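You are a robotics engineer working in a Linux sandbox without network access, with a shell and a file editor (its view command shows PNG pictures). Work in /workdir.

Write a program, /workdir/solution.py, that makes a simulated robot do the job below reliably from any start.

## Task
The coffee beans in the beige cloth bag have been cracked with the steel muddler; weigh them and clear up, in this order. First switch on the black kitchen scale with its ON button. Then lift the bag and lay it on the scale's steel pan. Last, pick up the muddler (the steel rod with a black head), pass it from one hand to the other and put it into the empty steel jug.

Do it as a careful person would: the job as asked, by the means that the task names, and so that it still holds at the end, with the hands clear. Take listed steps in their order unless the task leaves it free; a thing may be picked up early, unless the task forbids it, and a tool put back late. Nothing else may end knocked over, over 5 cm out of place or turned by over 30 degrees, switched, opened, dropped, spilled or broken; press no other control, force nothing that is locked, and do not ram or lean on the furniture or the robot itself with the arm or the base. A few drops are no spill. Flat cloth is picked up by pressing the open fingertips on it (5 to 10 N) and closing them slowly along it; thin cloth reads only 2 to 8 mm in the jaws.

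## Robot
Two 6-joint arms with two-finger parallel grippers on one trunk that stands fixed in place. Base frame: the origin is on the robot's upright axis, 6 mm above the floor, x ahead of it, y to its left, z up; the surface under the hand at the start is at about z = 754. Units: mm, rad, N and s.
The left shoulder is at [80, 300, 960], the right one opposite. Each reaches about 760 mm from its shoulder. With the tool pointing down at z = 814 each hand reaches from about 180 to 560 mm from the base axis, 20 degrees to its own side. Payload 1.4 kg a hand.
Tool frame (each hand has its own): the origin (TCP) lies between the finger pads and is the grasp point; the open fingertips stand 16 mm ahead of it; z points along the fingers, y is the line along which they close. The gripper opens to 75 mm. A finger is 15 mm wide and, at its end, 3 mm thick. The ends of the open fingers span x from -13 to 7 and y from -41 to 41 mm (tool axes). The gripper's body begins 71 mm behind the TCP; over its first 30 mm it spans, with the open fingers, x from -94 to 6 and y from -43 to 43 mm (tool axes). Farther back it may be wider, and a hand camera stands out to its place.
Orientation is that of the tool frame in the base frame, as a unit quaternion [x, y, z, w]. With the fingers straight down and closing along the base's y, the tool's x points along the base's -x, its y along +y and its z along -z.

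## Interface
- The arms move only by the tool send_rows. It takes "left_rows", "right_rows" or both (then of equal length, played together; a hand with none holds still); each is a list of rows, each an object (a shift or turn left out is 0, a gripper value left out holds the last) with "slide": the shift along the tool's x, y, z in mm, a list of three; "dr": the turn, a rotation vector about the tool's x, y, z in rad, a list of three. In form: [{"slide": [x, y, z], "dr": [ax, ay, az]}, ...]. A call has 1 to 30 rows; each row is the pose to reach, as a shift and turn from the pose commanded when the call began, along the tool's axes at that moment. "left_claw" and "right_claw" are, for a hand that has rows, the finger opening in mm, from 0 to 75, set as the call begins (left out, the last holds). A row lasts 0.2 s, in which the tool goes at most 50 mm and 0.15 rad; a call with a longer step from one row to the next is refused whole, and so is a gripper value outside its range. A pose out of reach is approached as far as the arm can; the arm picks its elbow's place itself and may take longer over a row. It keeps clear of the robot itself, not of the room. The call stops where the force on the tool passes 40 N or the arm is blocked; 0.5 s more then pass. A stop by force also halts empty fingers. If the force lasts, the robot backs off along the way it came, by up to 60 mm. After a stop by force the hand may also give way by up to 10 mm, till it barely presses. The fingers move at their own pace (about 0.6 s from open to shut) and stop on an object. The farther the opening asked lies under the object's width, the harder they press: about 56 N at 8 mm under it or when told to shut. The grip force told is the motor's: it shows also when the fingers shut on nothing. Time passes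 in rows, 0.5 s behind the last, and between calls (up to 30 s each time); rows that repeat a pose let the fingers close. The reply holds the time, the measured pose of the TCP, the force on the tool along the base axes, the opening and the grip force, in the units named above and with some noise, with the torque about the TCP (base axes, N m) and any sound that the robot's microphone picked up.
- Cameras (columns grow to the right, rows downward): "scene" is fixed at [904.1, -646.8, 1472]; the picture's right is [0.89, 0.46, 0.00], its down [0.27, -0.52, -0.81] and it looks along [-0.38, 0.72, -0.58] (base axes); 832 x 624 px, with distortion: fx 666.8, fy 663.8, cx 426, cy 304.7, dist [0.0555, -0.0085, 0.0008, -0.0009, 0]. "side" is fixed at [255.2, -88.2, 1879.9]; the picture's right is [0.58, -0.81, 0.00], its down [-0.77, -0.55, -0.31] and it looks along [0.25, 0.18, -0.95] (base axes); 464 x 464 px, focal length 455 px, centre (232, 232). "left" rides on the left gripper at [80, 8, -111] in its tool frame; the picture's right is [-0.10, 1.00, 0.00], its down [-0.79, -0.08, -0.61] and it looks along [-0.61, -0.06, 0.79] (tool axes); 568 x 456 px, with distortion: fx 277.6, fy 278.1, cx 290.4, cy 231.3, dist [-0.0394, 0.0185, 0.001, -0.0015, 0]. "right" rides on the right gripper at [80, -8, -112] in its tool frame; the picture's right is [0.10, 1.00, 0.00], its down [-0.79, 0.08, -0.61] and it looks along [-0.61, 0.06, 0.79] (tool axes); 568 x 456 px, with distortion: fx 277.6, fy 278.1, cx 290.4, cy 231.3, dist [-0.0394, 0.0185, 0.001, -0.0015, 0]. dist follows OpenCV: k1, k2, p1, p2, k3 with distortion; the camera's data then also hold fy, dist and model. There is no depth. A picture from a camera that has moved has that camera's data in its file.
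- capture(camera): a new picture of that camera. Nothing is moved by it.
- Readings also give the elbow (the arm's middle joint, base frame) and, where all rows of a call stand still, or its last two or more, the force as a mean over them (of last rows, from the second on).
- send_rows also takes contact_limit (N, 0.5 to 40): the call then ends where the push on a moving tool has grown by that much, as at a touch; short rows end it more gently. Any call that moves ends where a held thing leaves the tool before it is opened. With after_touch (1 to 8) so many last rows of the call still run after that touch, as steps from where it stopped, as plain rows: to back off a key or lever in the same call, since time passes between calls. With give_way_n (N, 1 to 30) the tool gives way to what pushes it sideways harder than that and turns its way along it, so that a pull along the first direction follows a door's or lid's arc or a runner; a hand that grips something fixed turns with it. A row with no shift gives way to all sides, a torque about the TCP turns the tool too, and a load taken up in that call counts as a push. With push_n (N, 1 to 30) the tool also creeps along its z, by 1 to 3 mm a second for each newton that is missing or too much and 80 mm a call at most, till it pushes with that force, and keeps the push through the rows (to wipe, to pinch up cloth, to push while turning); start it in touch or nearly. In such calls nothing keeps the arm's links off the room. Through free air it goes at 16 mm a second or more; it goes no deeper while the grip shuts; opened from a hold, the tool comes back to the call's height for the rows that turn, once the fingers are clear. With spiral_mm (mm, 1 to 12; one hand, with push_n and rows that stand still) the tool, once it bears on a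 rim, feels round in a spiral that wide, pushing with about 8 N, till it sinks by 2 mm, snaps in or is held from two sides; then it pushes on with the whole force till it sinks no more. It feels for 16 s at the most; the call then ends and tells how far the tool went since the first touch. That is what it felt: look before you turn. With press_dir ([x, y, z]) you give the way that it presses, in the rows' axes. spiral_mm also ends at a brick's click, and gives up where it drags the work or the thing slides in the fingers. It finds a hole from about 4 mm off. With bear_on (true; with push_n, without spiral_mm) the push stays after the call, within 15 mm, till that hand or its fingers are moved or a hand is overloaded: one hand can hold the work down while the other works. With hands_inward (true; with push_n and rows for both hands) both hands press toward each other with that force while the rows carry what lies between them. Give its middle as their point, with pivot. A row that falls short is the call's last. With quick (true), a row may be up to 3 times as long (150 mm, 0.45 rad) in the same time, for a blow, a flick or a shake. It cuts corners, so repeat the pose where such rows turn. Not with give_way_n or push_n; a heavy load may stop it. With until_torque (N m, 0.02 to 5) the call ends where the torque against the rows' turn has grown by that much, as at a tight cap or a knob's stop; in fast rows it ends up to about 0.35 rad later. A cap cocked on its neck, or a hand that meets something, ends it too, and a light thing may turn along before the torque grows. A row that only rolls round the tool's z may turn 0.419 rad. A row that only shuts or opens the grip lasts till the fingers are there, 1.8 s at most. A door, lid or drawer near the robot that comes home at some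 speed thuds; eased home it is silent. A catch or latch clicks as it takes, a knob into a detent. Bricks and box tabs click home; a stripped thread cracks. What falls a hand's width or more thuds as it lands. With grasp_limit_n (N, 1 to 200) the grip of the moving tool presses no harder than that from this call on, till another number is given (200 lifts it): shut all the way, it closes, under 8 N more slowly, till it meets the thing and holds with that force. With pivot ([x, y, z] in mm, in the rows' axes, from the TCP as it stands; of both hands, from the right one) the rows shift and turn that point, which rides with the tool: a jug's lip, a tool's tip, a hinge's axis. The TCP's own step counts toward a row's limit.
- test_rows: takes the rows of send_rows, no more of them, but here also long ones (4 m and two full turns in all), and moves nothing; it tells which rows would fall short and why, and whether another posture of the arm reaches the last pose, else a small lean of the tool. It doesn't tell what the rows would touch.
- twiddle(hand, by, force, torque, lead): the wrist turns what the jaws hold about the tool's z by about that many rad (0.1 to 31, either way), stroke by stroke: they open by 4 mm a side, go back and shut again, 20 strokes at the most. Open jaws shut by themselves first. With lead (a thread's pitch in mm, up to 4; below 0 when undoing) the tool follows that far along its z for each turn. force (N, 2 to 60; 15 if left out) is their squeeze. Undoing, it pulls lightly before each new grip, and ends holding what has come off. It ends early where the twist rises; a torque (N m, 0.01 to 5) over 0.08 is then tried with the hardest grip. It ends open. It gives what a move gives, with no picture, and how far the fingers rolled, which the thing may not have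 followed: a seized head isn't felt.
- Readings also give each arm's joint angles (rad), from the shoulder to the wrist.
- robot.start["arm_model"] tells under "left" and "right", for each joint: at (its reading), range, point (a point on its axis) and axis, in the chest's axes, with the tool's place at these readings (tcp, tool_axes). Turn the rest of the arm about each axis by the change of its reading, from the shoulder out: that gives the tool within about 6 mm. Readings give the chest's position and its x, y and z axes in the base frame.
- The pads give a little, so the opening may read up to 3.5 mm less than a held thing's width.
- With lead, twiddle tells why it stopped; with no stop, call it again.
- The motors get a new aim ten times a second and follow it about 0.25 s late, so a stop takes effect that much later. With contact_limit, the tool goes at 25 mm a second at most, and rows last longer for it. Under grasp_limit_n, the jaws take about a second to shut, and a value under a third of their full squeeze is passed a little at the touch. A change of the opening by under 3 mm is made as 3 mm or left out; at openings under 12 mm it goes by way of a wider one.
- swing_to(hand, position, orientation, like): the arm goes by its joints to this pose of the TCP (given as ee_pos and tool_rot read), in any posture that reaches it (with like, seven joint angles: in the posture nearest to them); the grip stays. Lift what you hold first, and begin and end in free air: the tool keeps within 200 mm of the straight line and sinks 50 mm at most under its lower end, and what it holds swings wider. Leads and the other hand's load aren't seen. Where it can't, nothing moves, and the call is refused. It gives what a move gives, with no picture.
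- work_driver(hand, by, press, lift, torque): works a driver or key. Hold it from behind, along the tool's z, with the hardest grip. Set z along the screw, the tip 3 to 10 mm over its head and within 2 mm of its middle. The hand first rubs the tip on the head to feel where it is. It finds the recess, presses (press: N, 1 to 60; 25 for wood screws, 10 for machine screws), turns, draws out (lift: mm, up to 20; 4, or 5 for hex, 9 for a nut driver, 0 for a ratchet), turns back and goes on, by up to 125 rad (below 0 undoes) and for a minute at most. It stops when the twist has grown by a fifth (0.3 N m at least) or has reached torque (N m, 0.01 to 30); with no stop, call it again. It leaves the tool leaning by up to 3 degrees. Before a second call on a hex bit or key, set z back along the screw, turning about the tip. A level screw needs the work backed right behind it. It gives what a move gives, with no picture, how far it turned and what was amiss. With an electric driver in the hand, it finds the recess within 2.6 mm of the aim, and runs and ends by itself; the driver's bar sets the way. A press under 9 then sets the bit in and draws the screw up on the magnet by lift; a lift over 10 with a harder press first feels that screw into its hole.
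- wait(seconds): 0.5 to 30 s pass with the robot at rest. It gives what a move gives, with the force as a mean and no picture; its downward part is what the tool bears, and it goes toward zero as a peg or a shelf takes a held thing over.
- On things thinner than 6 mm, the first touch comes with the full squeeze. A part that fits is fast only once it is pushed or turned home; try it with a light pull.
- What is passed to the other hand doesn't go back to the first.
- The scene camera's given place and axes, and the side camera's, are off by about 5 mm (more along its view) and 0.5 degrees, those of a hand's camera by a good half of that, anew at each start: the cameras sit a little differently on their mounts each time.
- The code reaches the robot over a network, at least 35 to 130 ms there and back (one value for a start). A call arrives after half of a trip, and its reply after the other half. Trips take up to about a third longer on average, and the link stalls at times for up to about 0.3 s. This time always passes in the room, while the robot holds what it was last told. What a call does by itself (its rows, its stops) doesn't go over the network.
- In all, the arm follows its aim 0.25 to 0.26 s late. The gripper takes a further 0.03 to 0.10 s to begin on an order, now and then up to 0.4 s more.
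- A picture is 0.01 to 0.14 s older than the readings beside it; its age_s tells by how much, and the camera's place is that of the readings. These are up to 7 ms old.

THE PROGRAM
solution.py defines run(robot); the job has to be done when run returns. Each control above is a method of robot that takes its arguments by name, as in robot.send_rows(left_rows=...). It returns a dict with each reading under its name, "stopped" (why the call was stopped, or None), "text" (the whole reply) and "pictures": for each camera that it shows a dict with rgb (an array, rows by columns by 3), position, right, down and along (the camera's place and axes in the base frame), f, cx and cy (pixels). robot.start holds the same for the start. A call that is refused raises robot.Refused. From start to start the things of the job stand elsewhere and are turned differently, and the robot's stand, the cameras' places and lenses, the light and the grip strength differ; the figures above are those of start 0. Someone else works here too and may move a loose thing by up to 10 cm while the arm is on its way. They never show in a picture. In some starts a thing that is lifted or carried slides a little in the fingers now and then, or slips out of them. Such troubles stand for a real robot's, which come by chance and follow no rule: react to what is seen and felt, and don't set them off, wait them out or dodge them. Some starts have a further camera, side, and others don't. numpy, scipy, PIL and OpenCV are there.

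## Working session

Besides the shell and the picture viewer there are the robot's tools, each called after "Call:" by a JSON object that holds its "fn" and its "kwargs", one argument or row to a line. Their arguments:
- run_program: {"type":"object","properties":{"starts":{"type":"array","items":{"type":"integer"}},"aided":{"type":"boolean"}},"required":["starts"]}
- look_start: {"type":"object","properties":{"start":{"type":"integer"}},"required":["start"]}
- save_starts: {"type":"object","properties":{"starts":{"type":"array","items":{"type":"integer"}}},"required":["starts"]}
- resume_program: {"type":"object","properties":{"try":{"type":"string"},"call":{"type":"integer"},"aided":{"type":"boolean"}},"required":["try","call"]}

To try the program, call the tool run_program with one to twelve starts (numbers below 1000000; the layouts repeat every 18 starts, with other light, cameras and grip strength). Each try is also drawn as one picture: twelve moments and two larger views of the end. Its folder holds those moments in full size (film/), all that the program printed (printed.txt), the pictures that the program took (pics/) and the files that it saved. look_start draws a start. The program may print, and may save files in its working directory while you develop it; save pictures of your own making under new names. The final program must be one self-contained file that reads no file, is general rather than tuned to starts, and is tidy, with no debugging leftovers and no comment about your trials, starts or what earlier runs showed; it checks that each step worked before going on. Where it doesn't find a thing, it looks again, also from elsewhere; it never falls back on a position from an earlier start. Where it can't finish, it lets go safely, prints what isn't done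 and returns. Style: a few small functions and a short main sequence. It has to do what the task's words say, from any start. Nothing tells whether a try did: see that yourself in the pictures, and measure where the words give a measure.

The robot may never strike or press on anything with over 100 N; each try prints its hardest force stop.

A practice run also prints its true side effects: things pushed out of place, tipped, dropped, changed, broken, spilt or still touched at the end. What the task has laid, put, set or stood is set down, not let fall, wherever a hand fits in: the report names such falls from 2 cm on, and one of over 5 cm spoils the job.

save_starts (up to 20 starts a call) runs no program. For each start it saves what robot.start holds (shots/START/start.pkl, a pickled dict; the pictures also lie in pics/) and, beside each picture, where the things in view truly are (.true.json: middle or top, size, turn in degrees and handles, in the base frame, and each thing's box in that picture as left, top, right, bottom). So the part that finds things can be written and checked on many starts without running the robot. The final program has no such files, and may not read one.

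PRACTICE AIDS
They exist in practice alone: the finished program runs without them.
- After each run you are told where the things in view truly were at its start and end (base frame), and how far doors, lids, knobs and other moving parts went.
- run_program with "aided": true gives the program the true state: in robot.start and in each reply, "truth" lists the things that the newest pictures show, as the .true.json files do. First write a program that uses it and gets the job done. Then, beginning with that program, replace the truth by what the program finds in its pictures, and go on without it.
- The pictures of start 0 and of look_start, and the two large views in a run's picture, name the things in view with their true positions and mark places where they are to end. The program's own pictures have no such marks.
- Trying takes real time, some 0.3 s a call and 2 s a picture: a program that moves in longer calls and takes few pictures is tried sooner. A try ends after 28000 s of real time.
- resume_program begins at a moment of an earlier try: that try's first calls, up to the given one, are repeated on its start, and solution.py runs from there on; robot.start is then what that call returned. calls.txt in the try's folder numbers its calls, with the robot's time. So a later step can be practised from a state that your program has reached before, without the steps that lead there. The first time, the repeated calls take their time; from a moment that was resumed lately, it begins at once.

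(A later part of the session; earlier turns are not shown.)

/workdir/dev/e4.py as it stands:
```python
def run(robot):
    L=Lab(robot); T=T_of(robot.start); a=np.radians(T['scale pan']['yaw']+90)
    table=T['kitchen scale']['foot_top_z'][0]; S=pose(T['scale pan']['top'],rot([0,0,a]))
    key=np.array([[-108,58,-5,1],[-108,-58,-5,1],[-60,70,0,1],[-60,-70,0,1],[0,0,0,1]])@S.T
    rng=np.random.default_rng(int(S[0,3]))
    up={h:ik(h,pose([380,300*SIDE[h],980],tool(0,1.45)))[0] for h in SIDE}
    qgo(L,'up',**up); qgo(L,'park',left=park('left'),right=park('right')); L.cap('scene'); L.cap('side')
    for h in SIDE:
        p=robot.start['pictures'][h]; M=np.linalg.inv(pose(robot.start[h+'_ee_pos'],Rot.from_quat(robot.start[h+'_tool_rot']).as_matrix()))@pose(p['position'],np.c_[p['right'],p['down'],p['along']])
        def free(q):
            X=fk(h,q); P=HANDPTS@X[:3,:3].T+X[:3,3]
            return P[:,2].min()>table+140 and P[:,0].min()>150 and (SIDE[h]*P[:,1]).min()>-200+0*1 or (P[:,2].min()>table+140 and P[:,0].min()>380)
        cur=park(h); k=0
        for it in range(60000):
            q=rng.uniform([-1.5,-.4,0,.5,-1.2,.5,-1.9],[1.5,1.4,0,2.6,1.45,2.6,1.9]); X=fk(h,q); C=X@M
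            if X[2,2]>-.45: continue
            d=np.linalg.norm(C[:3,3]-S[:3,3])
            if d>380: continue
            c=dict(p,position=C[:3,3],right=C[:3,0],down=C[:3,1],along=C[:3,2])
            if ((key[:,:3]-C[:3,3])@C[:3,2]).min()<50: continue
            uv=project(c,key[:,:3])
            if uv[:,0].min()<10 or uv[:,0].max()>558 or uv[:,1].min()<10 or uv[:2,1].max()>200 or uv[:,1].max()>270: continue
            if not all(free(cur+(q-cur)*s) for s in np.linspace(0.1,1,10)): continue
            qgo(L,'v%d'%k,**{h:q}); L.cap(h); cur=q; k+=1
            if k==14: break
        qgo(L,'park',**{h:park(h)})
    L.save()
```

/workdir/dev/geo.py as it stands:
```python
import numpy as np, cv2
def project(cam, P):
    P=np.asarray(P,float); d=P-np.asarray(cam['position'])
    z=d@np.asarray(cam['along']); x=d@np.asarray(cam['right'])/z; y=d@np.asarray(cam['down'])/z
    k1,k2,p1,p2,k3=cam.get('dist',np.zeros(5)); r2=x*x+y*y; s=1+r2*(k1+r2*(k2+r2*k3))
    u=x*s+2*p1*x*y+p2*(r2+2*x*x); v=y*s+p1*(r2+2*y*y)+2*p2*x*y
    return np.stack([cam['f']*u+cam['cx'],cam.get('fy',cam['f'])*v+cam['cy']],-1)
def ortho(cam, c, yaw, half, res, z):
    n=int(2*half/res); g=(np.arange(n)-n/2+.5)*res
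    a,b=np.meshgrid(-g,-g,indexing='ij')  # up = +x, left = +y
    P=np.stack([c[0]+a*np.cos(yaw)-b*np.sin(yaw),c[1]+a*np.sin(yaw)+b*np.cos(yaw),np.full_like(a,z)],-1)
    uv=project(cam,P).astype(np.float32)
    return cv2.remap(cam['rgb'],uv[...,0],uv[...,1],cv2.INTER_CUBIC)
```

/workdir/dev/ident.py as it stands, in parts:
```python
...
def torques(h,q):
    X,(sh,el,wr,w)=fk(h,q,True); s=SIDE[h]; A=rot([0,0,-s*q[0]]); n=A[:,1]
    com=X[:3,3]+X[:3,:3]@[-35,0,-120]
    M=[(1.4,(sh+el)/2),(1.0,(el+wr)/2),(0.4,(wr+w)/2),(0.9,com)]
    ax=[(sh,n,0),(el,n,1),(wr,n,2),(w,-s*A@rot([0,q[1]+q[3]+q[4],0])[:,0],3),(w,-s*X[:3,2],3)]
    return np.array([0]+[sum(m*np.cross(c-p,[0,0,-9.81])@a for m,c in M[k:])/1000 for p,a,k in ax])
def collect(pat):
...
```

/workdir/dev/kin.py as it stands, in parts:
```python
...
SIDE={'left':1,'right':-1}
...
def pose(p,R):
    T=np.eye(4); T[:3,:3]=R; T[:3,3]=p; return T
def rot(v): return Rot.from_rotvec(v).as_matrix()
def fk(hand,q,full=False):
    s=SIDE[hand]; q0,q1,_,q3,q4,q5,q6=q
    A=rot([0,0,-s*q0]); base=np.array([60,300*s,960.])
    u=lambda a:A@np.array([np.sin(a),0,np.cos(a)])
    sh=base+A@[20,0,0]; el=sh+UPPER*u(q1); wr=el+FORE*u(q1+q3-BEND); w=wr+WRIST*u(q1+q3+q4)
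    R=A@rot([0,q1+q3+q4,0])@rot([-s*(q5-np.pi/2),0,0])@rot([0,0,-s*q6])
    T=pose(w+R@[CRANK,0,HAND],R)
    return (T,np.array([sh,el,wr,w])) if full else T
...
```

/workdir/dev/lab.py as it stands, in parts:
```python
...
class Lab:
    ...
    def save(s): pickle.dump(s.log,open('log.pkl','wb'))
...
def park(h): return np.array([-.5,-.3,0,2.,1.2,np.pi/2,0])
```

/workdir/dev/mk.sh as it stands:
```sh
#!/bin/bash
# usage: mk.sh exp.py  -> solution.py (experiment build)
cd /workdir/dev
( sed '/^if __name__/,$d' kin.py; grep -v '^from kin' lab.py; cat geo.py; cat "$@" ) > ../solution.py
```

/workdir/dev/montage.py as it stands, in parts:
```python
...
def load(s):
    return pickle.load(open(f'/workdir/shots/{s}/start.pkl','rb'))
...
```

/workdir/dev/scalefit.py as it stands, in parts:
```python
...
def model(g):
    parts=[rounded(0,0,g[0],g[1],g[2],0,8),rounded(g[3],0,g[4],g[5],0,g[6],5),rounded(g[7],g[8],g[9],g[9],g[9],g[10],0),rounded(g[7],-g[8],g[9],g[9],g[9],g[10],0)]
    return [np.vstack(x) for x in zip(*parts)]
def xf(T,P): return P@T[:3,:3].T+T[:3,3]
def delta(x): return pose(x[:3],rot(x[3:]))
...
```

```bash
cd /workdir/dev
cat > ident4.py <<'E'
from ident import *
import itertools
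D=pickle.load(open('../out/D.pkl','rb')); P,_=model(G)
terms={'off':(6,.1),'gain':(6,.05),'sag':(6,.02),'back':(6,.02),'toolt':(3,4),'toolr':(3,.06),'baset':(3,10),'baser':(3,.05),'tcpr':(3,.06),'armr':(3,.06),'sin':(12,.05)}
def pred(p,d):
    h=d['h']; q=d['q'].copy(); z=lambda k:p.get(k,np.zeros(terms[k][0])); q6=q[J6]
    q[J6]+=z('off')+z('gain')*(q6-d['qm'])+z('sag')*d['tau']+z('back')*np.tanh(d['tau']/.05)+z('sin')[:6]*np.sin(q6)+z('sin')[6:]*np.cos(q6)
    X=fk(h,q)@delta(np.r_[z('toolt'),z('toolr')]); b=np.array([60,300*SIDE[h],920]); R=rot(z('baser')); X=pose(b-R@b+z('baset'),R)@X
    X[:3,:3]=rot(z('tcpr')+rot([0,0,-SIDE[h]*q[0]])@z('armr'))@X[:3,:3]; return X
groups=[list(g) for k,g in itertools.groupby(D,lambda d:(d['run'],d['h']))]
for g in groups:
    for d in g:
        d['qm']=np.mean([e['q'][J6] for e in g],0)
        f=lambda x:((project(d['p'],xf(d['X']@np.linalg.inv(d['Xt']@delta(x))@d['S'],P))-d['obs'])*d['n']).sum(1)[d['ok']]
        J=np.array([(f(e)-f(-e))/2/e.max() for e in np.diag([.1,.1,.1,.001,.001,.001])]).T; d['W']=np.linalg.cholesky(J.T@J/len(J)).T
def trial(names,show=False):
    out=[]
    for g in groups:
        sig=np.concatenate([[terms[n][1]]*terms[n][0] for n in names]); cut=np.cumsum([terms[n][0] for n in names])[:-1]
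        def R(x):
            p=dict(zip(names,np.split(x*sig,cut))); r=[]
            for d in g:
                E=np.linalg.inv(d['Xt'])@pred(p,d); r.append(d['W']@np.r_[E[:3,3],Rot.from_matrix(E[:3,:3]).as_rotvec()])
            return np.concatenate(r+[x*.3])
        x=np.zeros(len(sig))
        for it in range(2):
            r=R(x); J=np.array([(R(x+e)-r)/1e-3 for e in np.eye(len(x))*1e-3]).T; x=x-np.linalg.lstsq(J,r,rcond=None)[0]
        out.append(np.sqrt((R(x)[:-len(x)]**2).sum()/len(g)))
        if show: print('    ',{n:(v*(1 if n[-1]=='t' else 1000)).round().astype(int).tolist() for n,v in zip(names,np.split(x*sig,cut))})
    return np.array(out)
cur=['toolt']
for step in range(5):
    res={n:trial(cur+[n]) for n in terms if n not in cur}
    o=sorted(res,key=lambda n:res[n].mean()); print(cur,[(n,res[n].mean().round(2)) for n in o[:5]],res[o[0]]); cur.append(o[0])
trial(cur[:5],True)
E
time python3 ident4.py
```

```text
['toolt'] [('off', np.float64(1.69)), ('sin', np.float64(1.8)), ('armr', np.float64(3.72)), ('baset', np.float64(4.91)), ('tcpr', np.float64(4.99))] [1.87 2.06 2.32 1.1  1.08]
['toolt', 'off'] [('baset', np.float64(0.86)), ('sin', np.float64(0.93)), ('gain', np.float64(1.14)), ('baser', np.float64(1.25)), ('sag', np.float64(1.26))] [1.36 0.68 0.79 0.89 0.6 ]
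['toolt', 'off', 'baset'] [('sin', np.float64(0.54)), ('gain', np.float64(0.69)), ('baser', np.float64(0.74)), ('sag', np.float64(0.75)), ('tcpr', np.float64(0.75))] [0.9  0.39 0.52 0.54 0.35]
['toolt', 'off', 'baset', 'sin'] [('tcpr', np.float64(0.48)), ('baser', np.float64(0.48)), ('armr', np.float64(0.48)), ('toolr', np.float64(0.51)), ('back', np.float64(0.51))] [0.89 0.33 0.42 0.45 0.29]
['toolt', 'off', 'baset', 'sin', 'tcpr'] [('back', np.float64(0.44)), ('baser', np.float64(0.44)), ('sag', np.float64(0.44)), ('gain', np.float64(0.45)), ('toolr', np.float64(0.45))] [0.79 0.28 0.41 0.44 0.28]
     {'toolt': [2, 0, 1], 'off': [115, -21, -48, 58, -10, 37], 'baset': [11, 13, 5], 'sin': [-109, 55, -16, 22, 1, 5, -41, 69, -33, 12, 3, -5], 'tcpr': [-5, -10, 2]}
     {'toolt': [4, 3, 0], 'off': [-3, -32, -55, -5, -26, 7], 'baset': [-9, -5, -7], 'sin': [-7, 2, 38, -18, 3, -2, 5, 26, -9, -1, -3, 1], 'tcpr': [-3, 3, -8]}
     {'toolt': [3, 1, -4], 'off': [12, 1, 7, 62, -10, -55], 'baset': [22, 1, -4], 'sin': [-11, -5, -10, 7, 13, 1, 9, 8, 11, 22, 10, -2], 'tcpr': [4, -4, 15]}
     {'toolt': [-5, 0, 4], 'off': [39, -34, 22, -74, -7, -16], 'baset': [-6, 1, -4], 'sin': [-17, 0, -25, 43, -10, -3, -46, 19, 14, 53, 2, 2], 'tcpr': [-11, -18, 13]}
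     {'toolt': [3, 0, -2], 'off': [22, -15, -28, -13, 7, 49], 'baset': [-9, 1, -7], 'sin': [-3, 1, 4, -1, 15, -1, -14, 11, 0, 20, 8, -1], 'tcpr': [-8, -13, 1]}
real	0m15.564s
user	0m15.485s
sys	0m0.098s
```

```bash
cd /workdir/dev; sed -i "s/^    for h in Q: print(tag,h,'dq'.*$/    if L.last['stopped']: print(tag,L.last['stopped'])/" lab.py; python3 - <<'E'
s=open('e4.py').read()
s=s.replace("            return P[:,2].min()>table+140 and P[:,0].min()>150 and (SIDE[h]*P[:,1]).min()>-200+0*1 or (P[:,2].min()>table+140 and P[:,0].min()>380)",
"""            low=P[:,2]<table+150; Q=(P-S[:3,3])@S[:3,:3]
            if P[:,2].min()<table+75 or (low&((np.linalg.norm((P-T['steel milk jug']['centre'])[:,:2],axis=1)<190)|(Q[:,0]>230)|(Q[:,1]<-330))).any(): return False
            return P[:,0].min()>160 and ((P[:,0]>400)|(SIDE[h]*P[:,1]>-200)).all()""")
s=s.replace("range(60000)","range(400000)").replace("[-1.5,-.4,0,.5,-1.2,.5,-1.9],[1.5,1.4,0,2.6,1.45,2.6,1.9]","[-1.5,-.5,0,.45,-1.3,.4,-1.9],[1.5,1.5,0,2.7,1.45,2.7,1.9]")
s=s.replace("if X[2,2]>-.45: continue","if X[2,2]>-.3 or (k%2 and X[2,2]<-.75 and it-k0<15000): continue").replace("cur=park(h); k=0","cur=park(h); k=k0=0").replace("k+=1","k+=1; k0=it").replace("d>380","d>430").replace("k==14","k==22")
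s=s.replace("    L.save()","    L.save()")
open('e5.py','w').write(s)
E
./mk.sh e5.py
```

```text
(no output)
```

Call:
{"fn": "run_program", "kwargs": {
  "starts": [16,26,13,20],
  "aided": true
}}

```text
start 16: the program ran to its end; ended at 167 s after 94 calls; force stops 0; side effects: none; picture: runs/007_start16/film.png
truly, at the start (base frame, mm): power button middle [274.0, -199.0, 783.0], slid to -0.0 (shut 0.0, open 1.0); cloth bag middle [750.0, -396.0, 797.0]; scale pan top [314.0, -310.0, 790.0], turned -136.0 degrees; steel muddler middle [207.0, -545.0, 779.0], turned -136.0 degrees; steel milk jug middle [606.0, -56.0, 821.0], turned -169.0 degrees; kitchen scale middle [293.0, -288.0, 778.0], turned -136.0 degrees; tare button middle [205.0, -265.0, 783.0], slid to -0.0 (shut 0.0, open 1.0); clear plastic cup middle [520.0, -627.0, 816.0], turned -116.0 degrees; drawstring middle [748.0, -296.0, 774.0]; round wooden board middle [725.0, -446.0, 779.0], turned -136.0 degrees
truly, at the end (base frame, mm): power button middle [274.0, -199.0, 783.0], slid to -0.0 (shut 0.0, open 1.0); cloth bag middle [750.0, -396.0, 797.0]; scale pan top [314.0, -310.0, 790.0], turned -136.0 degrees; steel muddler middle [207.0, -545.0, 779.0], turned -136.0 degrees; steel milk jug middle [606.0, -56.0, 821.0], turned -169.0 degrees; kitchen scale middle [293.0, -288.0, 778.0], turned -136.0 degrees; tare button middle [205.0, -265.0, 783.0], slid to -0.0 (shut 0.0, open 1.0); clear plastic cup middle [520.0, -627.0, 816.0], turned -116.0 degrees; filter lid middle [507.0, -747.0, 988.0], turned -136.0 degrees; coffee drip filter middle [507.0, -747.0, 932.0], turned -136.0 degrees
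truly, parts that move: power button slides from 0 (shut) to 1 (open) mm: -0 at the start, -0 to -0 on the way, -0 at the end; tare button slides from 0 (shut) to 1 (open) mm: -0 at the start, -0 to -0 on the way, -0 at the end

start 26: the program ran to its end; ended at 174 s after 96 calls; force stops 0; side effects: none; picture: runs/007_start26/film.png
truly, at the start (base frame, mm): power button middle [188.0, 334.0, 782.0], slid to -0.0 (shut 0.0, open 1.0); cloth bag middle [408.0, 799.0, 795.0]; scale pan top [301.0, 368.0, 789.0], turned -49.0 degrees; steel muddler middle [530.0, 250.0, 777.0], turned -49.0 degrees; steel milk jug middle [78.0, 577.0, 820.0], turned -143.0 degrees; kitchen scale middle [278.0, 349.0, 777.0], turned -49.0 degrees; tare button middle [251.0, 261.0, 782.0], slid to -0.0 (shut 0.0, open 1.0); tall glass middle [681.0, -282.0, 840.0], turned -49.0 degrees; clear plastic cup middle [627.0, 559.0, 814.0], turned -29.0 degrees; filter plate middle [747.0, 540.0, 887.0], turned -49.0 degrees; measuring jug middle [729.0, 533.0, 824.0], turned -159.0 degrees; coffee drip filter middle [747.0, 540.0, 930.0], turned -49.0 degrees; filter lid middle [747.0, 540.0, 987.0], turned -49.0 degrees; grey plastic tub middle [786.0, 112.0, 826.0], turned -49.0 degrees
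truly, at the end (base frame, mm): power button middle [188.0, 334.0, 782.0], slid to -0.0 (shut 0.0, open 1.0); cloth bag middle [408.0, 799.0, 795.0]; scale pan top [301.0, 368.0, 789.0], turned -49.0 degrees; steel muddler middle [530.0, 250.0, 777.0], turned -49.0 degrees; steel milk jug middle [78.0, 577.0, 820.0], turned -143.0 degrees; kitchen scale middle [278.0, 349.0, 777.0], turned -49.0 degrees; tare button middle [251.0, 261.0, 782.0], slid to -0.0 (shut 0.0, open 1.0)
truly, parts that move: power button slides from 0 (shut) to 1 (open) mm: -0 at the start, -0 to -0 on the way, -0 at the end; tare button slides from 0 (shut) to 1 (open) mm: -0 at the start, -0 to -0 on the way, -0 at the end

start 13: the program ran to its end; ended at 164 s after 94 calls; force stops 0; side effects: none; picture: runs/007_start13/film.png
truly, at the start (base frame, mm): power button middle [343.0, 112.0, 786.0], slid to -0.0 (shut 0.0, open 1.0); cloth bag middle [790.0, 368.0, 800.0]; scale pan top [456.0, 76.0, 794.0], turned -84.0 degrees; steel muddler middle [576.0, -153.0, 782.0], turned -84.0 degrees; steel milk jug middle [457.0, 418.0, 825.0], turned -48.0 degrees; kitchen scale middle [426.0, 72.0, 782.0], turned -84.0 degrees; tare button middle [353.0, 16.0, 786.0], slid to -0.0 (shut 0.0, open 1.0); grey plastic tub middle [707.0, -412.0, 830.0], turned -84.0 degrees; drawstring middle [710.0, 428.0, 777.0]; dish rack middle [755.0, -472.0, 842.0], turned -84.0 degrees; long steel spoon middle [811.0, -388.0, 838.0], turned -84.0 degrees; steel drain tray middle [759.0, -486.0, 778.0], turned -84.0 degrees; blue-handled spoon middle [827.0, -349.0, 857.0], turned 96.0 degrees; round wooden board middle [815.0, 318.0, 782.0], turned -84.0 degrees
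truly, at the end (base frame, mm): power button middle [343.0, 112.0, 786.0], slid to -0.0 (shut 0.0, open 1.0); cloth bag middle [790.0, 368.0, 800.0]; scale pan top [456.0, 76.0, 794.0], turned -84.0 degrees; steel muddler middle [576.0, -153.0, 782.0], turned -84.0 degrees; steel milk jug middle [457.0, 418.0, 825.0], turned -48.0 degrees; tall glass middle [396.0, -675.0, 845.0], turned -84.0 degrees; kitchen scale middle [426.0, 72.0, 782.0], turned -84.0 degrees
truly, parts that move: power button slides from 0 (shut) to 1 (open) mm: -0 at the start, -0 to -0 on the way, -0 at the end; tare button slides from 0 (shut) to 1 (open) mm: -0 at the start, -0 to -0 on the way, -0 at the end

start 20: the program ran to its end; ended at 157 s after 94 calls; force stops 0; side effects: none; picture: runs/007_start20/film.png
truly, at the start (base frame, mm): power button middle [227.0, -178.0, 770.0], slid to -0.0 (shut 0.0, open 1.0); cloth bag middle [695.0, -394.0, 784.0]; scale pan top [263.0, -291.0, 777.0], turned -138.0 degrees; steel muddler middle [147.0, -521.0, 766.0], turned -138.0 degrees; steel milk jug middle [474.0, -133.0, 808.0], turned 8.0 degrees; kitchen scale middle [243.0, -268.0, 765.0], turned -138.0 degrees; tare button middle [156.0, -242.0, 770.0], slid to -0.0 (shut 0.0, open 1.0); drawstring middle [697.0, -294.0, 761.0]; clear plastic cup middle [456.0, -615.0, 803.0], turned -118.0 degrees; round wooden board middle [669.0, -443.0, 766.0], turned -138.0 degrees; filter plate middle [439.0, -735.0, 875.0], turned -138.0 degrees; coffee drip filter middle [439.0, -735.0, 919.0], turned -138.0 degrees; measuring jug middle [431.0, -717.0, 812.0], turned 112.0 degrees; filter lid middle [439.0, -735.0, 975.0], turned -138.0 degrees
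truly, at the end (base frame, mm): power button middle [227.0, -178.0, 770.0], slid to -0.0 (shut 0.0, open 1.0); cloth bag middle [695.0, -394.0, 784.0]; scale pan top [263.0, -291.0, 777.0], turned -138.0 degrees; steel muddler middle [147.0, -521.0, 766.0], turned -138.0 degrees; steel milk jug middle [474.0, -133.0, 808.0], turned 8.0 degrees; kitchen scale middle [243.0, -268.0, 765.0], turned -138.0 degrees; tare button middle [156.0, -242.0, 770.0], slid to -0.0 (shut 0.0, open 1.0); clear plastic cup middle [456.0, -615.0, 803.0], turned -118.0 degrees; filter lid middle [439.0, -735.0, 975.0], turned -138.0 degrees; coffee drip filter middle [439.0, -735.0, 919.0], turned -138.0 degrees; filter plate middle [439.0, -735.0, 875.0], turned -138.0 degrees; measuring jug middle [431.0, -717.0, 812.0], turned 112.0 degrees
truly, parts that move: power button slides from 0 (shut) to 1 (open) mm: -0 at the start, -0 to -0 on the way, -0 at the end; tare button slides from 0 (shut) to 1 (open) mm: -0 at the start, -0 to -0 on the way, -0 at the end
```

```bash
cd /workdir/dev; python3 - <<'E'
from ident import *
D=collect('00[67]*'); pickle.dump(D,open('../out/D.pkl','wb'))
import itertools
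print([(k,len(list(g))) for k,g in itertools.groupby(D,lambda d:(d['run'][-7:],d['h'][0]))])
E
cat > ident5.py <<'E'
from ident import *
import itertools
D=pickle.load(open('../out/D.pkl','rb')); P,_=model(G)
def jac(h,q):
    T=fk(h,q); J=[]
    for i in J6:
        d=np.array(q,float); d[i]+=1e-6; J.append(err(T,fk(h,d))/1e-6)
    return np.array(J).T
def err(A,B): return np.r_[B[:3,3]-A[:3,3],Rot.from_matrix(B[:3,:3]@A[:3,:3].T).as_rotvec()]
def skew(v): return np.array([[0,-v[2],v[1]],[v[2],0,-v[0]],[-v[1],v[0],0]])
Z=np.zeros((3,3)); I=np.eye(3)
for d in D:
    h,q,X=d['h'],d['q'],d['X']; J=jac(h,q); q6=q[J6]; R=X[:3,:3]; tau=d['tau']
    def f(x):
        Y=pose(d['Xt'][:3,3]+x[:3],rot(x[3:])@d['Xt'][:3,:3])
        return ((project(d['p'],xf(X@np.linalg.inv(Y)@d['S'],P))-d['obs'])*d['n']).sum(1)[d['ok']]
    K=np.array([(f(e)-f(-e))/2/e.max() for e in np.diag([.1,.1,.1,.001,.001,.001])]).T; d['C']=np.linalg.inv(K.T@K)*.6**2+np.diag([.5,.5,.5,.002,.002,.002])**2
    d['y']=err(X,d['Xt']); qm=np.array([0,.466,1.628,1.044,1.575,0])
    d['F']={'off':J*.03,'gain':J*(q6-qm)*.02,'sag':J*tau*[0,.003,.003,.02,.02,.02],'back':J*np.tanh(tau/.05)*.005,'toolt':np.r_[R,Z]*3,'toolr':np.r_[Z,R]*.005,'baset':np.r_[I,Z]*10,
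      'baser':np.r_[-skew(X[:3,3]-[60,300*SIDE[h],920]),I]*.01,'tcpr':np.r_[Z,I]*.02,'armr':np.r_[Z,rot([0,0,-SIDE[h]*q[0]])]*.02,'sin':np.c_[J*np.sin(q6),J*np.cos(q6)]*.01,'sin2':np.c_[J*np.sin(2*q6),J*np.cos(2*q6)]*.005}
    _,pts=fk(h,q,True); L=np.diff(pts,axis=0); L/=np.linalg.norm(L,axis=1)[:,None]; d['F']['len']=np.r_[L.T,Z]*2; d['J']=J
groups=[list(g) for k,g in itertools.groupby(D,lambda d:(d['run'],d['h']))]
from scipy.linalg import block_diag
def nll(scales,mean=None,ret=False):
    t=0; A=[];b=[]
    for g in groups:
        F=np.vstack([np.hstack([d['F'][n]*s for n,s in scales.items()]) for d in g]); C=F@F.T+block_diag(*[d['C'] for d in g]); L=np.linalg.cholesky(C)
        M=np.vstack([np.c_[d['J'][:,1:]*d['tau'][1:],d['J'][:,1:4],np.eye(6)[:,[0,2]]] for d in g])
        A.append(np.linalg.solve(L,M)); b.append(np.linalg.solve(L,np.concatenate([d['y'] for d in g]))); t+=np.log(np.diag(L)).sum()
    A=np.vstack(A);b=np.concatenate(b); m=np.linalg.lstsq(A,b,rcond=None)[0]; r=b-A@m
    if ret: return m,np.sqrt(np.diag(np.linalg.inv(A.T@A))),r.std()
    return t+r@r/2
if __name__=='__main__':
    sc={n:np.ones(D[0]['F'][n].shape[1]) for n in D[0]['F']}
    for sweep in range(3):
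        for n in sc:
            idx=[slice(None)] if sweep==0 or n not in('off','gain','sin','sag','baset','sin2') else [slice(i,None,6 if n!='baset' else 3) for i in range(6 if n!='baset' else 3)]
            for i in idx:
                base=sc[n].copy(); best=None
                for f in (.1,.5,1,2):
                    sc[n]=base.copy(); sc[n][i]*=f; v=nll(sc)
                    if best is None or v<best[0]: best=(v,sc[n])
                sc[n]=best[1]
        print(sweep,best[0])
    for n in sc: print(n,sc[n][:6])
    m,s,r=nll(sc,ret=True); print(m*[1000,1000,1000,1000,1000,1000,1000,1000,1,1],s*[1000,1000,1000,1000,1000,1000,1000,1000,1,1],r); pickle.dump((sc,m),open('../out/hyper.pkl','wb'))
E
time python3 ident5.py
```

```text
[(('start15', 'l'), 14), (('start15', 'r'), 14), (('_start4', 'l'), 14), (('_start4', 'r'), 14), (('_start8', 'l'), 14), (('start13', 'l'), 22), (('start13', 'r'), 22), (('start16', 'l'), 22), (('start16', 'r'), 22), (('start20', 'l'), 20), (('start20', 'r'), 22), (('start26', 'l'), 22), (('start26', 'r'), 21)]
0 -3133.1485422523842
1 -3221.147866594669
2 -3229.9730161152397
off [0.01 0.2  0.01 2.   1.   1.  ]
gain [0.2  0.   0.01 0.05 0.   0.02]
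sag [0.  0.  0.  0.1 0.  0. ]
back [0.2 0.2 0.2 0.2 0.2 0.2]
toolt [0.5 0.5 0.5]
toolr [0.5 0.5 0.5]
baset [1.   0.25 0.12]
baser [1. 1. 1.]
tcpr [0. 0. 0.]
armr [0.05 0.05 0.05]
sin [0.4  0.   0.05 0.02 0.   0.05]
sin2 [0.4 0.  0.2 0.  0.  0. ]
len [0.12 0.12 0.12]
[ 0.69  0.17  9.82 13.5   0.54 -1.42  4.52 -0.91  1.18 -0.93] [ 0.12  0.4   1.05  2.14  8.44  2.53  2.09 16.68  2.78  0.52] 0.9271746533389789
real	0m6.068s
user	0m11.400s
sys	0m0.144s
```

```bash
cd /workdir/dev; cat > ident6.py <<'E'
from ident5 import *
names=['off','baset','baser','toolt','toolr']; sc={'off':np.array([.5,.3,.3,2,1,1]),'baset':np.ones(3),'baser':np.ones(3)*1.5,'toolt':np.ones(3)*.6,'toolr':np.ones(3)*.6}
unit={'off':30,'baset':10,'baser':10,'toolt':3,'toolr':5}
sag=np.array([0,.7,.2,10,13,0])/1000
for g in groups:
    h=g[0]['h']
    F=np.vstack([np.hstack([d['F'][n]*sc[n] for n in names]) for d in g]); Ci=np.linalg.inv(block_diag(*[d['C'] for d in g])); y=np.concatenate([d['y']-d['J']@(sag*d['tau']) for d in g])
    x=np.linalg.solve(F.T@Ci@F+np.eye(F.shape[1]),F.T@Ci@y); r=y-F@x
    p={n:v*sc[n]*unit[n] for n,v in zip(names,np.split(x,[6,9,12,15]))}
    q=np.array([0,.466,0,1.628,1.044,1.575,0]); X=fk(h,q); J=jac(h,q)
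    home=(J@(p['off']/1000+sag*torques(h,q)))[:3]+p['baset']+np.cross(p['baser']/1000,X[:3,3]-[60,300*SIDE[h],920])+X[:3,:3]@p['toolt']
    print(g[0]['run'][-7:],h[0],*[v.round().astype(int) for v in p.values()],'home',home.round(1),'chi',np.sqrt(r@Ci@r/len(r)).round(2),'res',(r.reshape(-1,6).std(0)*[1,1,1,1e3,1e3,1e3]).round(1))
E
python3 ident6.py
```

```text
start15 l [-2 -1  5 55 -9 27] [14  2 -4] [ -3 -14   2] [2 1 2] [ 4 -1  0] home [-2.6  0.5 -1.3] chi 1.66 res [2.  1.1 0.7 1.3 2.8 2.2]
start15 r [ -2  -9  -2 -35 -24  11] [-9 -3 -1] [-6 -7 -2] [3 3 2] [2 6 0] home [-2.4  2.3 -1.3] chi 0.75 res [0.6 0.7 0.8 2.5 3.3 2.1]
_start4 l [  0 -10   2  82   2 -50] [19 -3 -6] [  7 -12   0] [ 2  1 -2] [-2  5  0] home [-2.3  0.4  4. ] chi 0.94 res [0.8 0.9 0.6 2.8 2.6 2.3]
_start4 r [ -2   1   5 -33 -11 -27] [-5  1  0] [ -7 -20  -2] [-3  1  2] [ 2 -5  0] home [ 4.4  0.7 -0.2] chi 0.83 res [0.5 0.6 0.3 2.4 2.9 2.5]
_start8 l [  4   6   2 -39  16  46] [-9  0 -3] [  0 -27  -4] [ 2  1 -2] [ 3  2 -1] home [-2.1 -0.3  2.2] chi 0.63 res [0.5 0.8 0.4 2.9 3.1 2.5]
start13 l [  1   6  16 -11   5 -44] [ 2 -2  1] [  4 -24  -1] [-3  0  1] [-3  6  0] home [3.  0.2 1.2] chi 0.78 res [0.4 0.7 0.4 1.5 1.7 2.4]
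start13 r [ 3  5  8 -2 17 19] [3 0 2] [ -4 -21   3] [-1  3  2] [-5 -5  0] home [1.6 2.9 1.7] chi 0.9 res [0.7 0.9 0.7 2.4 2.8 2.8]
start16 l [  0  -2  -8 -26  -9  50] [-8  5  0] [  7 -11   0] [-1  0 -1] [ 0 -1  0] home [1.6 0.8 4.8] chi 1.17 res [1.6 1.5 0.9 3.9 6.3 3.7]
start16 r [ -6  -7   2  -1 -46  34] [ 1 -5 -3] [ -3 -12  -6] [ 2  1 -1] [1 0 0] home [-0.9  2.3  1.8] chi 0.81 res [0.9 0.8 0.6 3.7 3.2 2.8]
start20 l [ -5  -4  10 -24 -46  28] [-4  4  0] [  4 -20   5] [-1 -2  1] [-3 -3  0] home [-0.3 -2.9  1.7] chi 0.88 res [0.8 0.7 0.9 1.9 3.2 2.3]
start20 r [  1  -6   7  78  -5 -10] [20 -1 -5] [  1 -12   1] [-2  2  1] [-3  3  0] home [1.3 2.5 0.5] chi 0.85 res [1.3 1.4 0.8 6.5 6.1 3.3]
start26 l [  3   3   7 -48  16  42] [-9  0  0] [  0 -24  -3] [-1 -1  1] [-1  1  0] home [ 1.  -1.9  0.5] chi 0.84 res [0.5 0.7 0.4 3.  2.3 3.7]
start26 r [ 3 -7  6  7 -1 59] [ 5 -5  1] [-12 -17   3] [ 0 -1 -1] [0 0 1] home [ 1.7 -1.2  8.1] chi 0.93 res [0.9 1.  0.9 1.8 1.9 3.4]
```

```bash
cd /workdir/dev; cat > ident7.py <<'E'
from ident5 import *
QH=np.array([0,.466,0,1.628,1.044,1.575,0])
def feats(h,q):
    X=fk(h,q); J=jac(h,q); tau=torques(h,q); R=X[:3,:3]; B=np.r_[-skew(X[:3,3]-[60,300*SIDE[h],920]),I]; n=rot([0,0,-SIDE[h]*q[0]])[:,1]
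    M={'s2':J[:,1]*tau[1],'s3':J[:,2]*tau[2],'s4':J[:,3]*tau[3],'s5':J[:,4]*tau[4],'c2':J[:,1],'c3':J[:,2],'c4':J[:,3],'bp':B[:,1],'bt':B@n*tau[1],'bc':B@n,'b4':J[:,3]*np.tanh(tau[3]/.1),'b5':J[:,4]*np.tanh(tau[4]/.1),'bx':B[:,0]*SIDE[h],
       'btx':B[:,0]*n[0]*tau[1],'bty':B[:,1]*n[1]*tau[1],'g2':J[:,1]*q[1],'g3':J[:,2]*q[3],'g4':J[:,3]*q[4]}
    return {'off':J,'baser':B},M,R
for d in D:
    a,M,R=feats(d['h'],d['q']); a0,M0,_=feats(d['h'],QH); k=np.array([1,1,1,0,0,0.])
    d['R']={n:a[n]-a0[n]*k[:,None] for n in a}; d['R'].update(home=np.r_[I,Z],toolt=np.r_[R,Z],toolr=np.r_[Z,R],gain=d['F']['gain']/.02,sag=(a['off']*d['tau']-a0['off']*torques(d['h'],QH)*k[:,None])); d['M']={n:M[n]-M0[n]*k for n in M}
sig={'off':np.array([.004,.006,.006,.045,.025,.04]),'baser':np.array([.005,.005,.003]),'home':np.ones(3)*2,'toolt':np.ones(3)*1.7,'toolr':np.ones(3)*.003,'gain':np.ones(6)*.002,'sag':np.array([1e-4,3e-4,3e-4,3e-3,3e-3,1e-4])}
def nll(sig,ms,ret=False):
    t=0; A=[];b=[]
    for g in groups:
        F=np.vstack([np.hstack([d['R'][n]*s for n,s in sig.items()]) for d in g]); L=np.linalg.cholesky(F@F.T+block_diag(*[d['C'] for d in g]))
        A.append(np.linalg.solve(L,np.vstack([np.array([d['M'][n] for n in ms]).T for d in g]))); b.append(np.linalg.solve(L,np.concatenate([d['y'] for d in g]))); t+=np.log(np.diag(L)).sum()
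    A=np.vstack(A);b=np.concatenate(b); m=np.linalg.lstsq(A,b,rcond=None)[0]; r=b-A@m
    if ret: return dict(zip(ms,zip((m*1000).round(2).tolist(),(1000*np.sqrt(np.diag(np.linalg.inv(A.T@A)))).round(2).tolist()))),r.std()
    return t+r@r/2
ms=[]
for step in range(8):
    res={n:nll(sig,ms+[n]) for n in D[0]['M'] if n not in ms}; o=sorted(res,key=res.get); ms.append(o[0]); print([(n,round(res[n])) for n in o[:4]])
for k in(3,5,8): print(nll(sig,ms[:k],True))
ms=ms[:6]
for sweep in range(2):
    for n in sig:
        for i in ([slice(None)] if n[:4]=='tool' else range(len(sig[n]))):
            base=sig[n].copy(); best=None
            for f in (.3,.7,1,1.5,3):
                sig[n]=base.copy(); sig[n][i]*=f; v=nll(sig,ms)
                if best is None or v<best[0]: best=(v,sig[n])
            sig[n]=best[1]
print(best[0],{n:(v*(1 if v.max()>.3 else 1000)).round(1).tolist() for n,v in sig.items()},nll(sig,ms,True))
E
time python3 ident7.py
```

```text
[('bp', -3162), ('b4', -3160), ('s4', -3156), ('btx', -3137)]
[('b4', -3212), ('s4', -3209), ('b5', -3178), ('s2', -3174)]
[('b5', -3231), ('s4', -3227), ('s5', -3227), ('s2', -3224)]
[('s4', -3250), ('s2', -3246), ('bt', -3243), ('s3', -3239)]
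[('s2', -3265), ('bt', -3261), ('g2', -3258), ('btx', -3257)]
[('bt', -3270), ('c3', -3269), ('s5', -3267), ('bty', -3267)]
[('c3', -3273), ('g3', -3273), ('s3', -3272), ('s5', -3272)]
[('s5', -3276), ('bx', -3275), ('btx', -3275), ('bty', -3275)]
({'bp': (-16.82, 1.56), 'b4': (2.98, 0.29), 'b5': (2.71, 0.44)}, np.float64(0.9567891935220038))
({'bp': (-17.64, 1.57), 'b4': (2.02, 0.33), 'b5': (3.17, 0.44), 's4': (7.85, 1.27), 's2': (0.82, 0.15)}, np.float64(0.9321510280311621))
({'bp': (-17.69, 1.58), 'b4': (2.04, 0.33), 'b5': (2.21, 0.61), 's4': (8.64, 1.28), 's2': (2.91, 0.78), 'bt': (-2.08, 0.75), 'c3': (5.72, 2.2), 's5': (7.35, 3.34)}, np.float64(0.9242092535275738))
-3305.6446782359735 {'off': [6.0, 4.2, 6.0, 45.0, 25.0, 40.0], 'baser': [3.5, 5.0, 1.4], 'home': [0.6, 1.4, 2.0], 'toolt': [1.7, 1.7, 1.7], 'toolr': [3.0, 3.0, 3.0], 'gain': [4.2, 0.6, 0.6, 0.2, 0.6, 0.6], 'sag': [0.0, 0.0, 0.4, 0.3, 0.3, 0.0]} ({'bp': (-17.19, 1.54), 'b4': (1.95, 0.29), 'b5': (3.49, 0.37), 's4': (8.05, 0.73), 's2': (2.01, 0.63), 'bt': (-1.24, 0.63)}, np.float64(0.9384829528544444))
real	0m4.524s
user	0m8.014s
sys	0m0.076s
```

```bash
cd /workdir; ls; ls dev runs
```

```text
dev
out
pics
runs
shots
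solution.py
start0
dev:
e1.py
e2.py
e3.py
e4.py
e5.py
geo.py
ident.py
ident2.py
ident3.py
ident4.py
ident5.py
ident6.py
ident7.py
kin.py
lab.py
mk.sh
montage.py
ov1.py
ov2.py
rel.py
scalefit.py
sheet.py
stiff.py
zoom.py

runs:
003_start0
004_start4
005_start3
005_start8
006_start15
006_start4
006_start8
007_start13
007_start16
007_start20
007_start26
```

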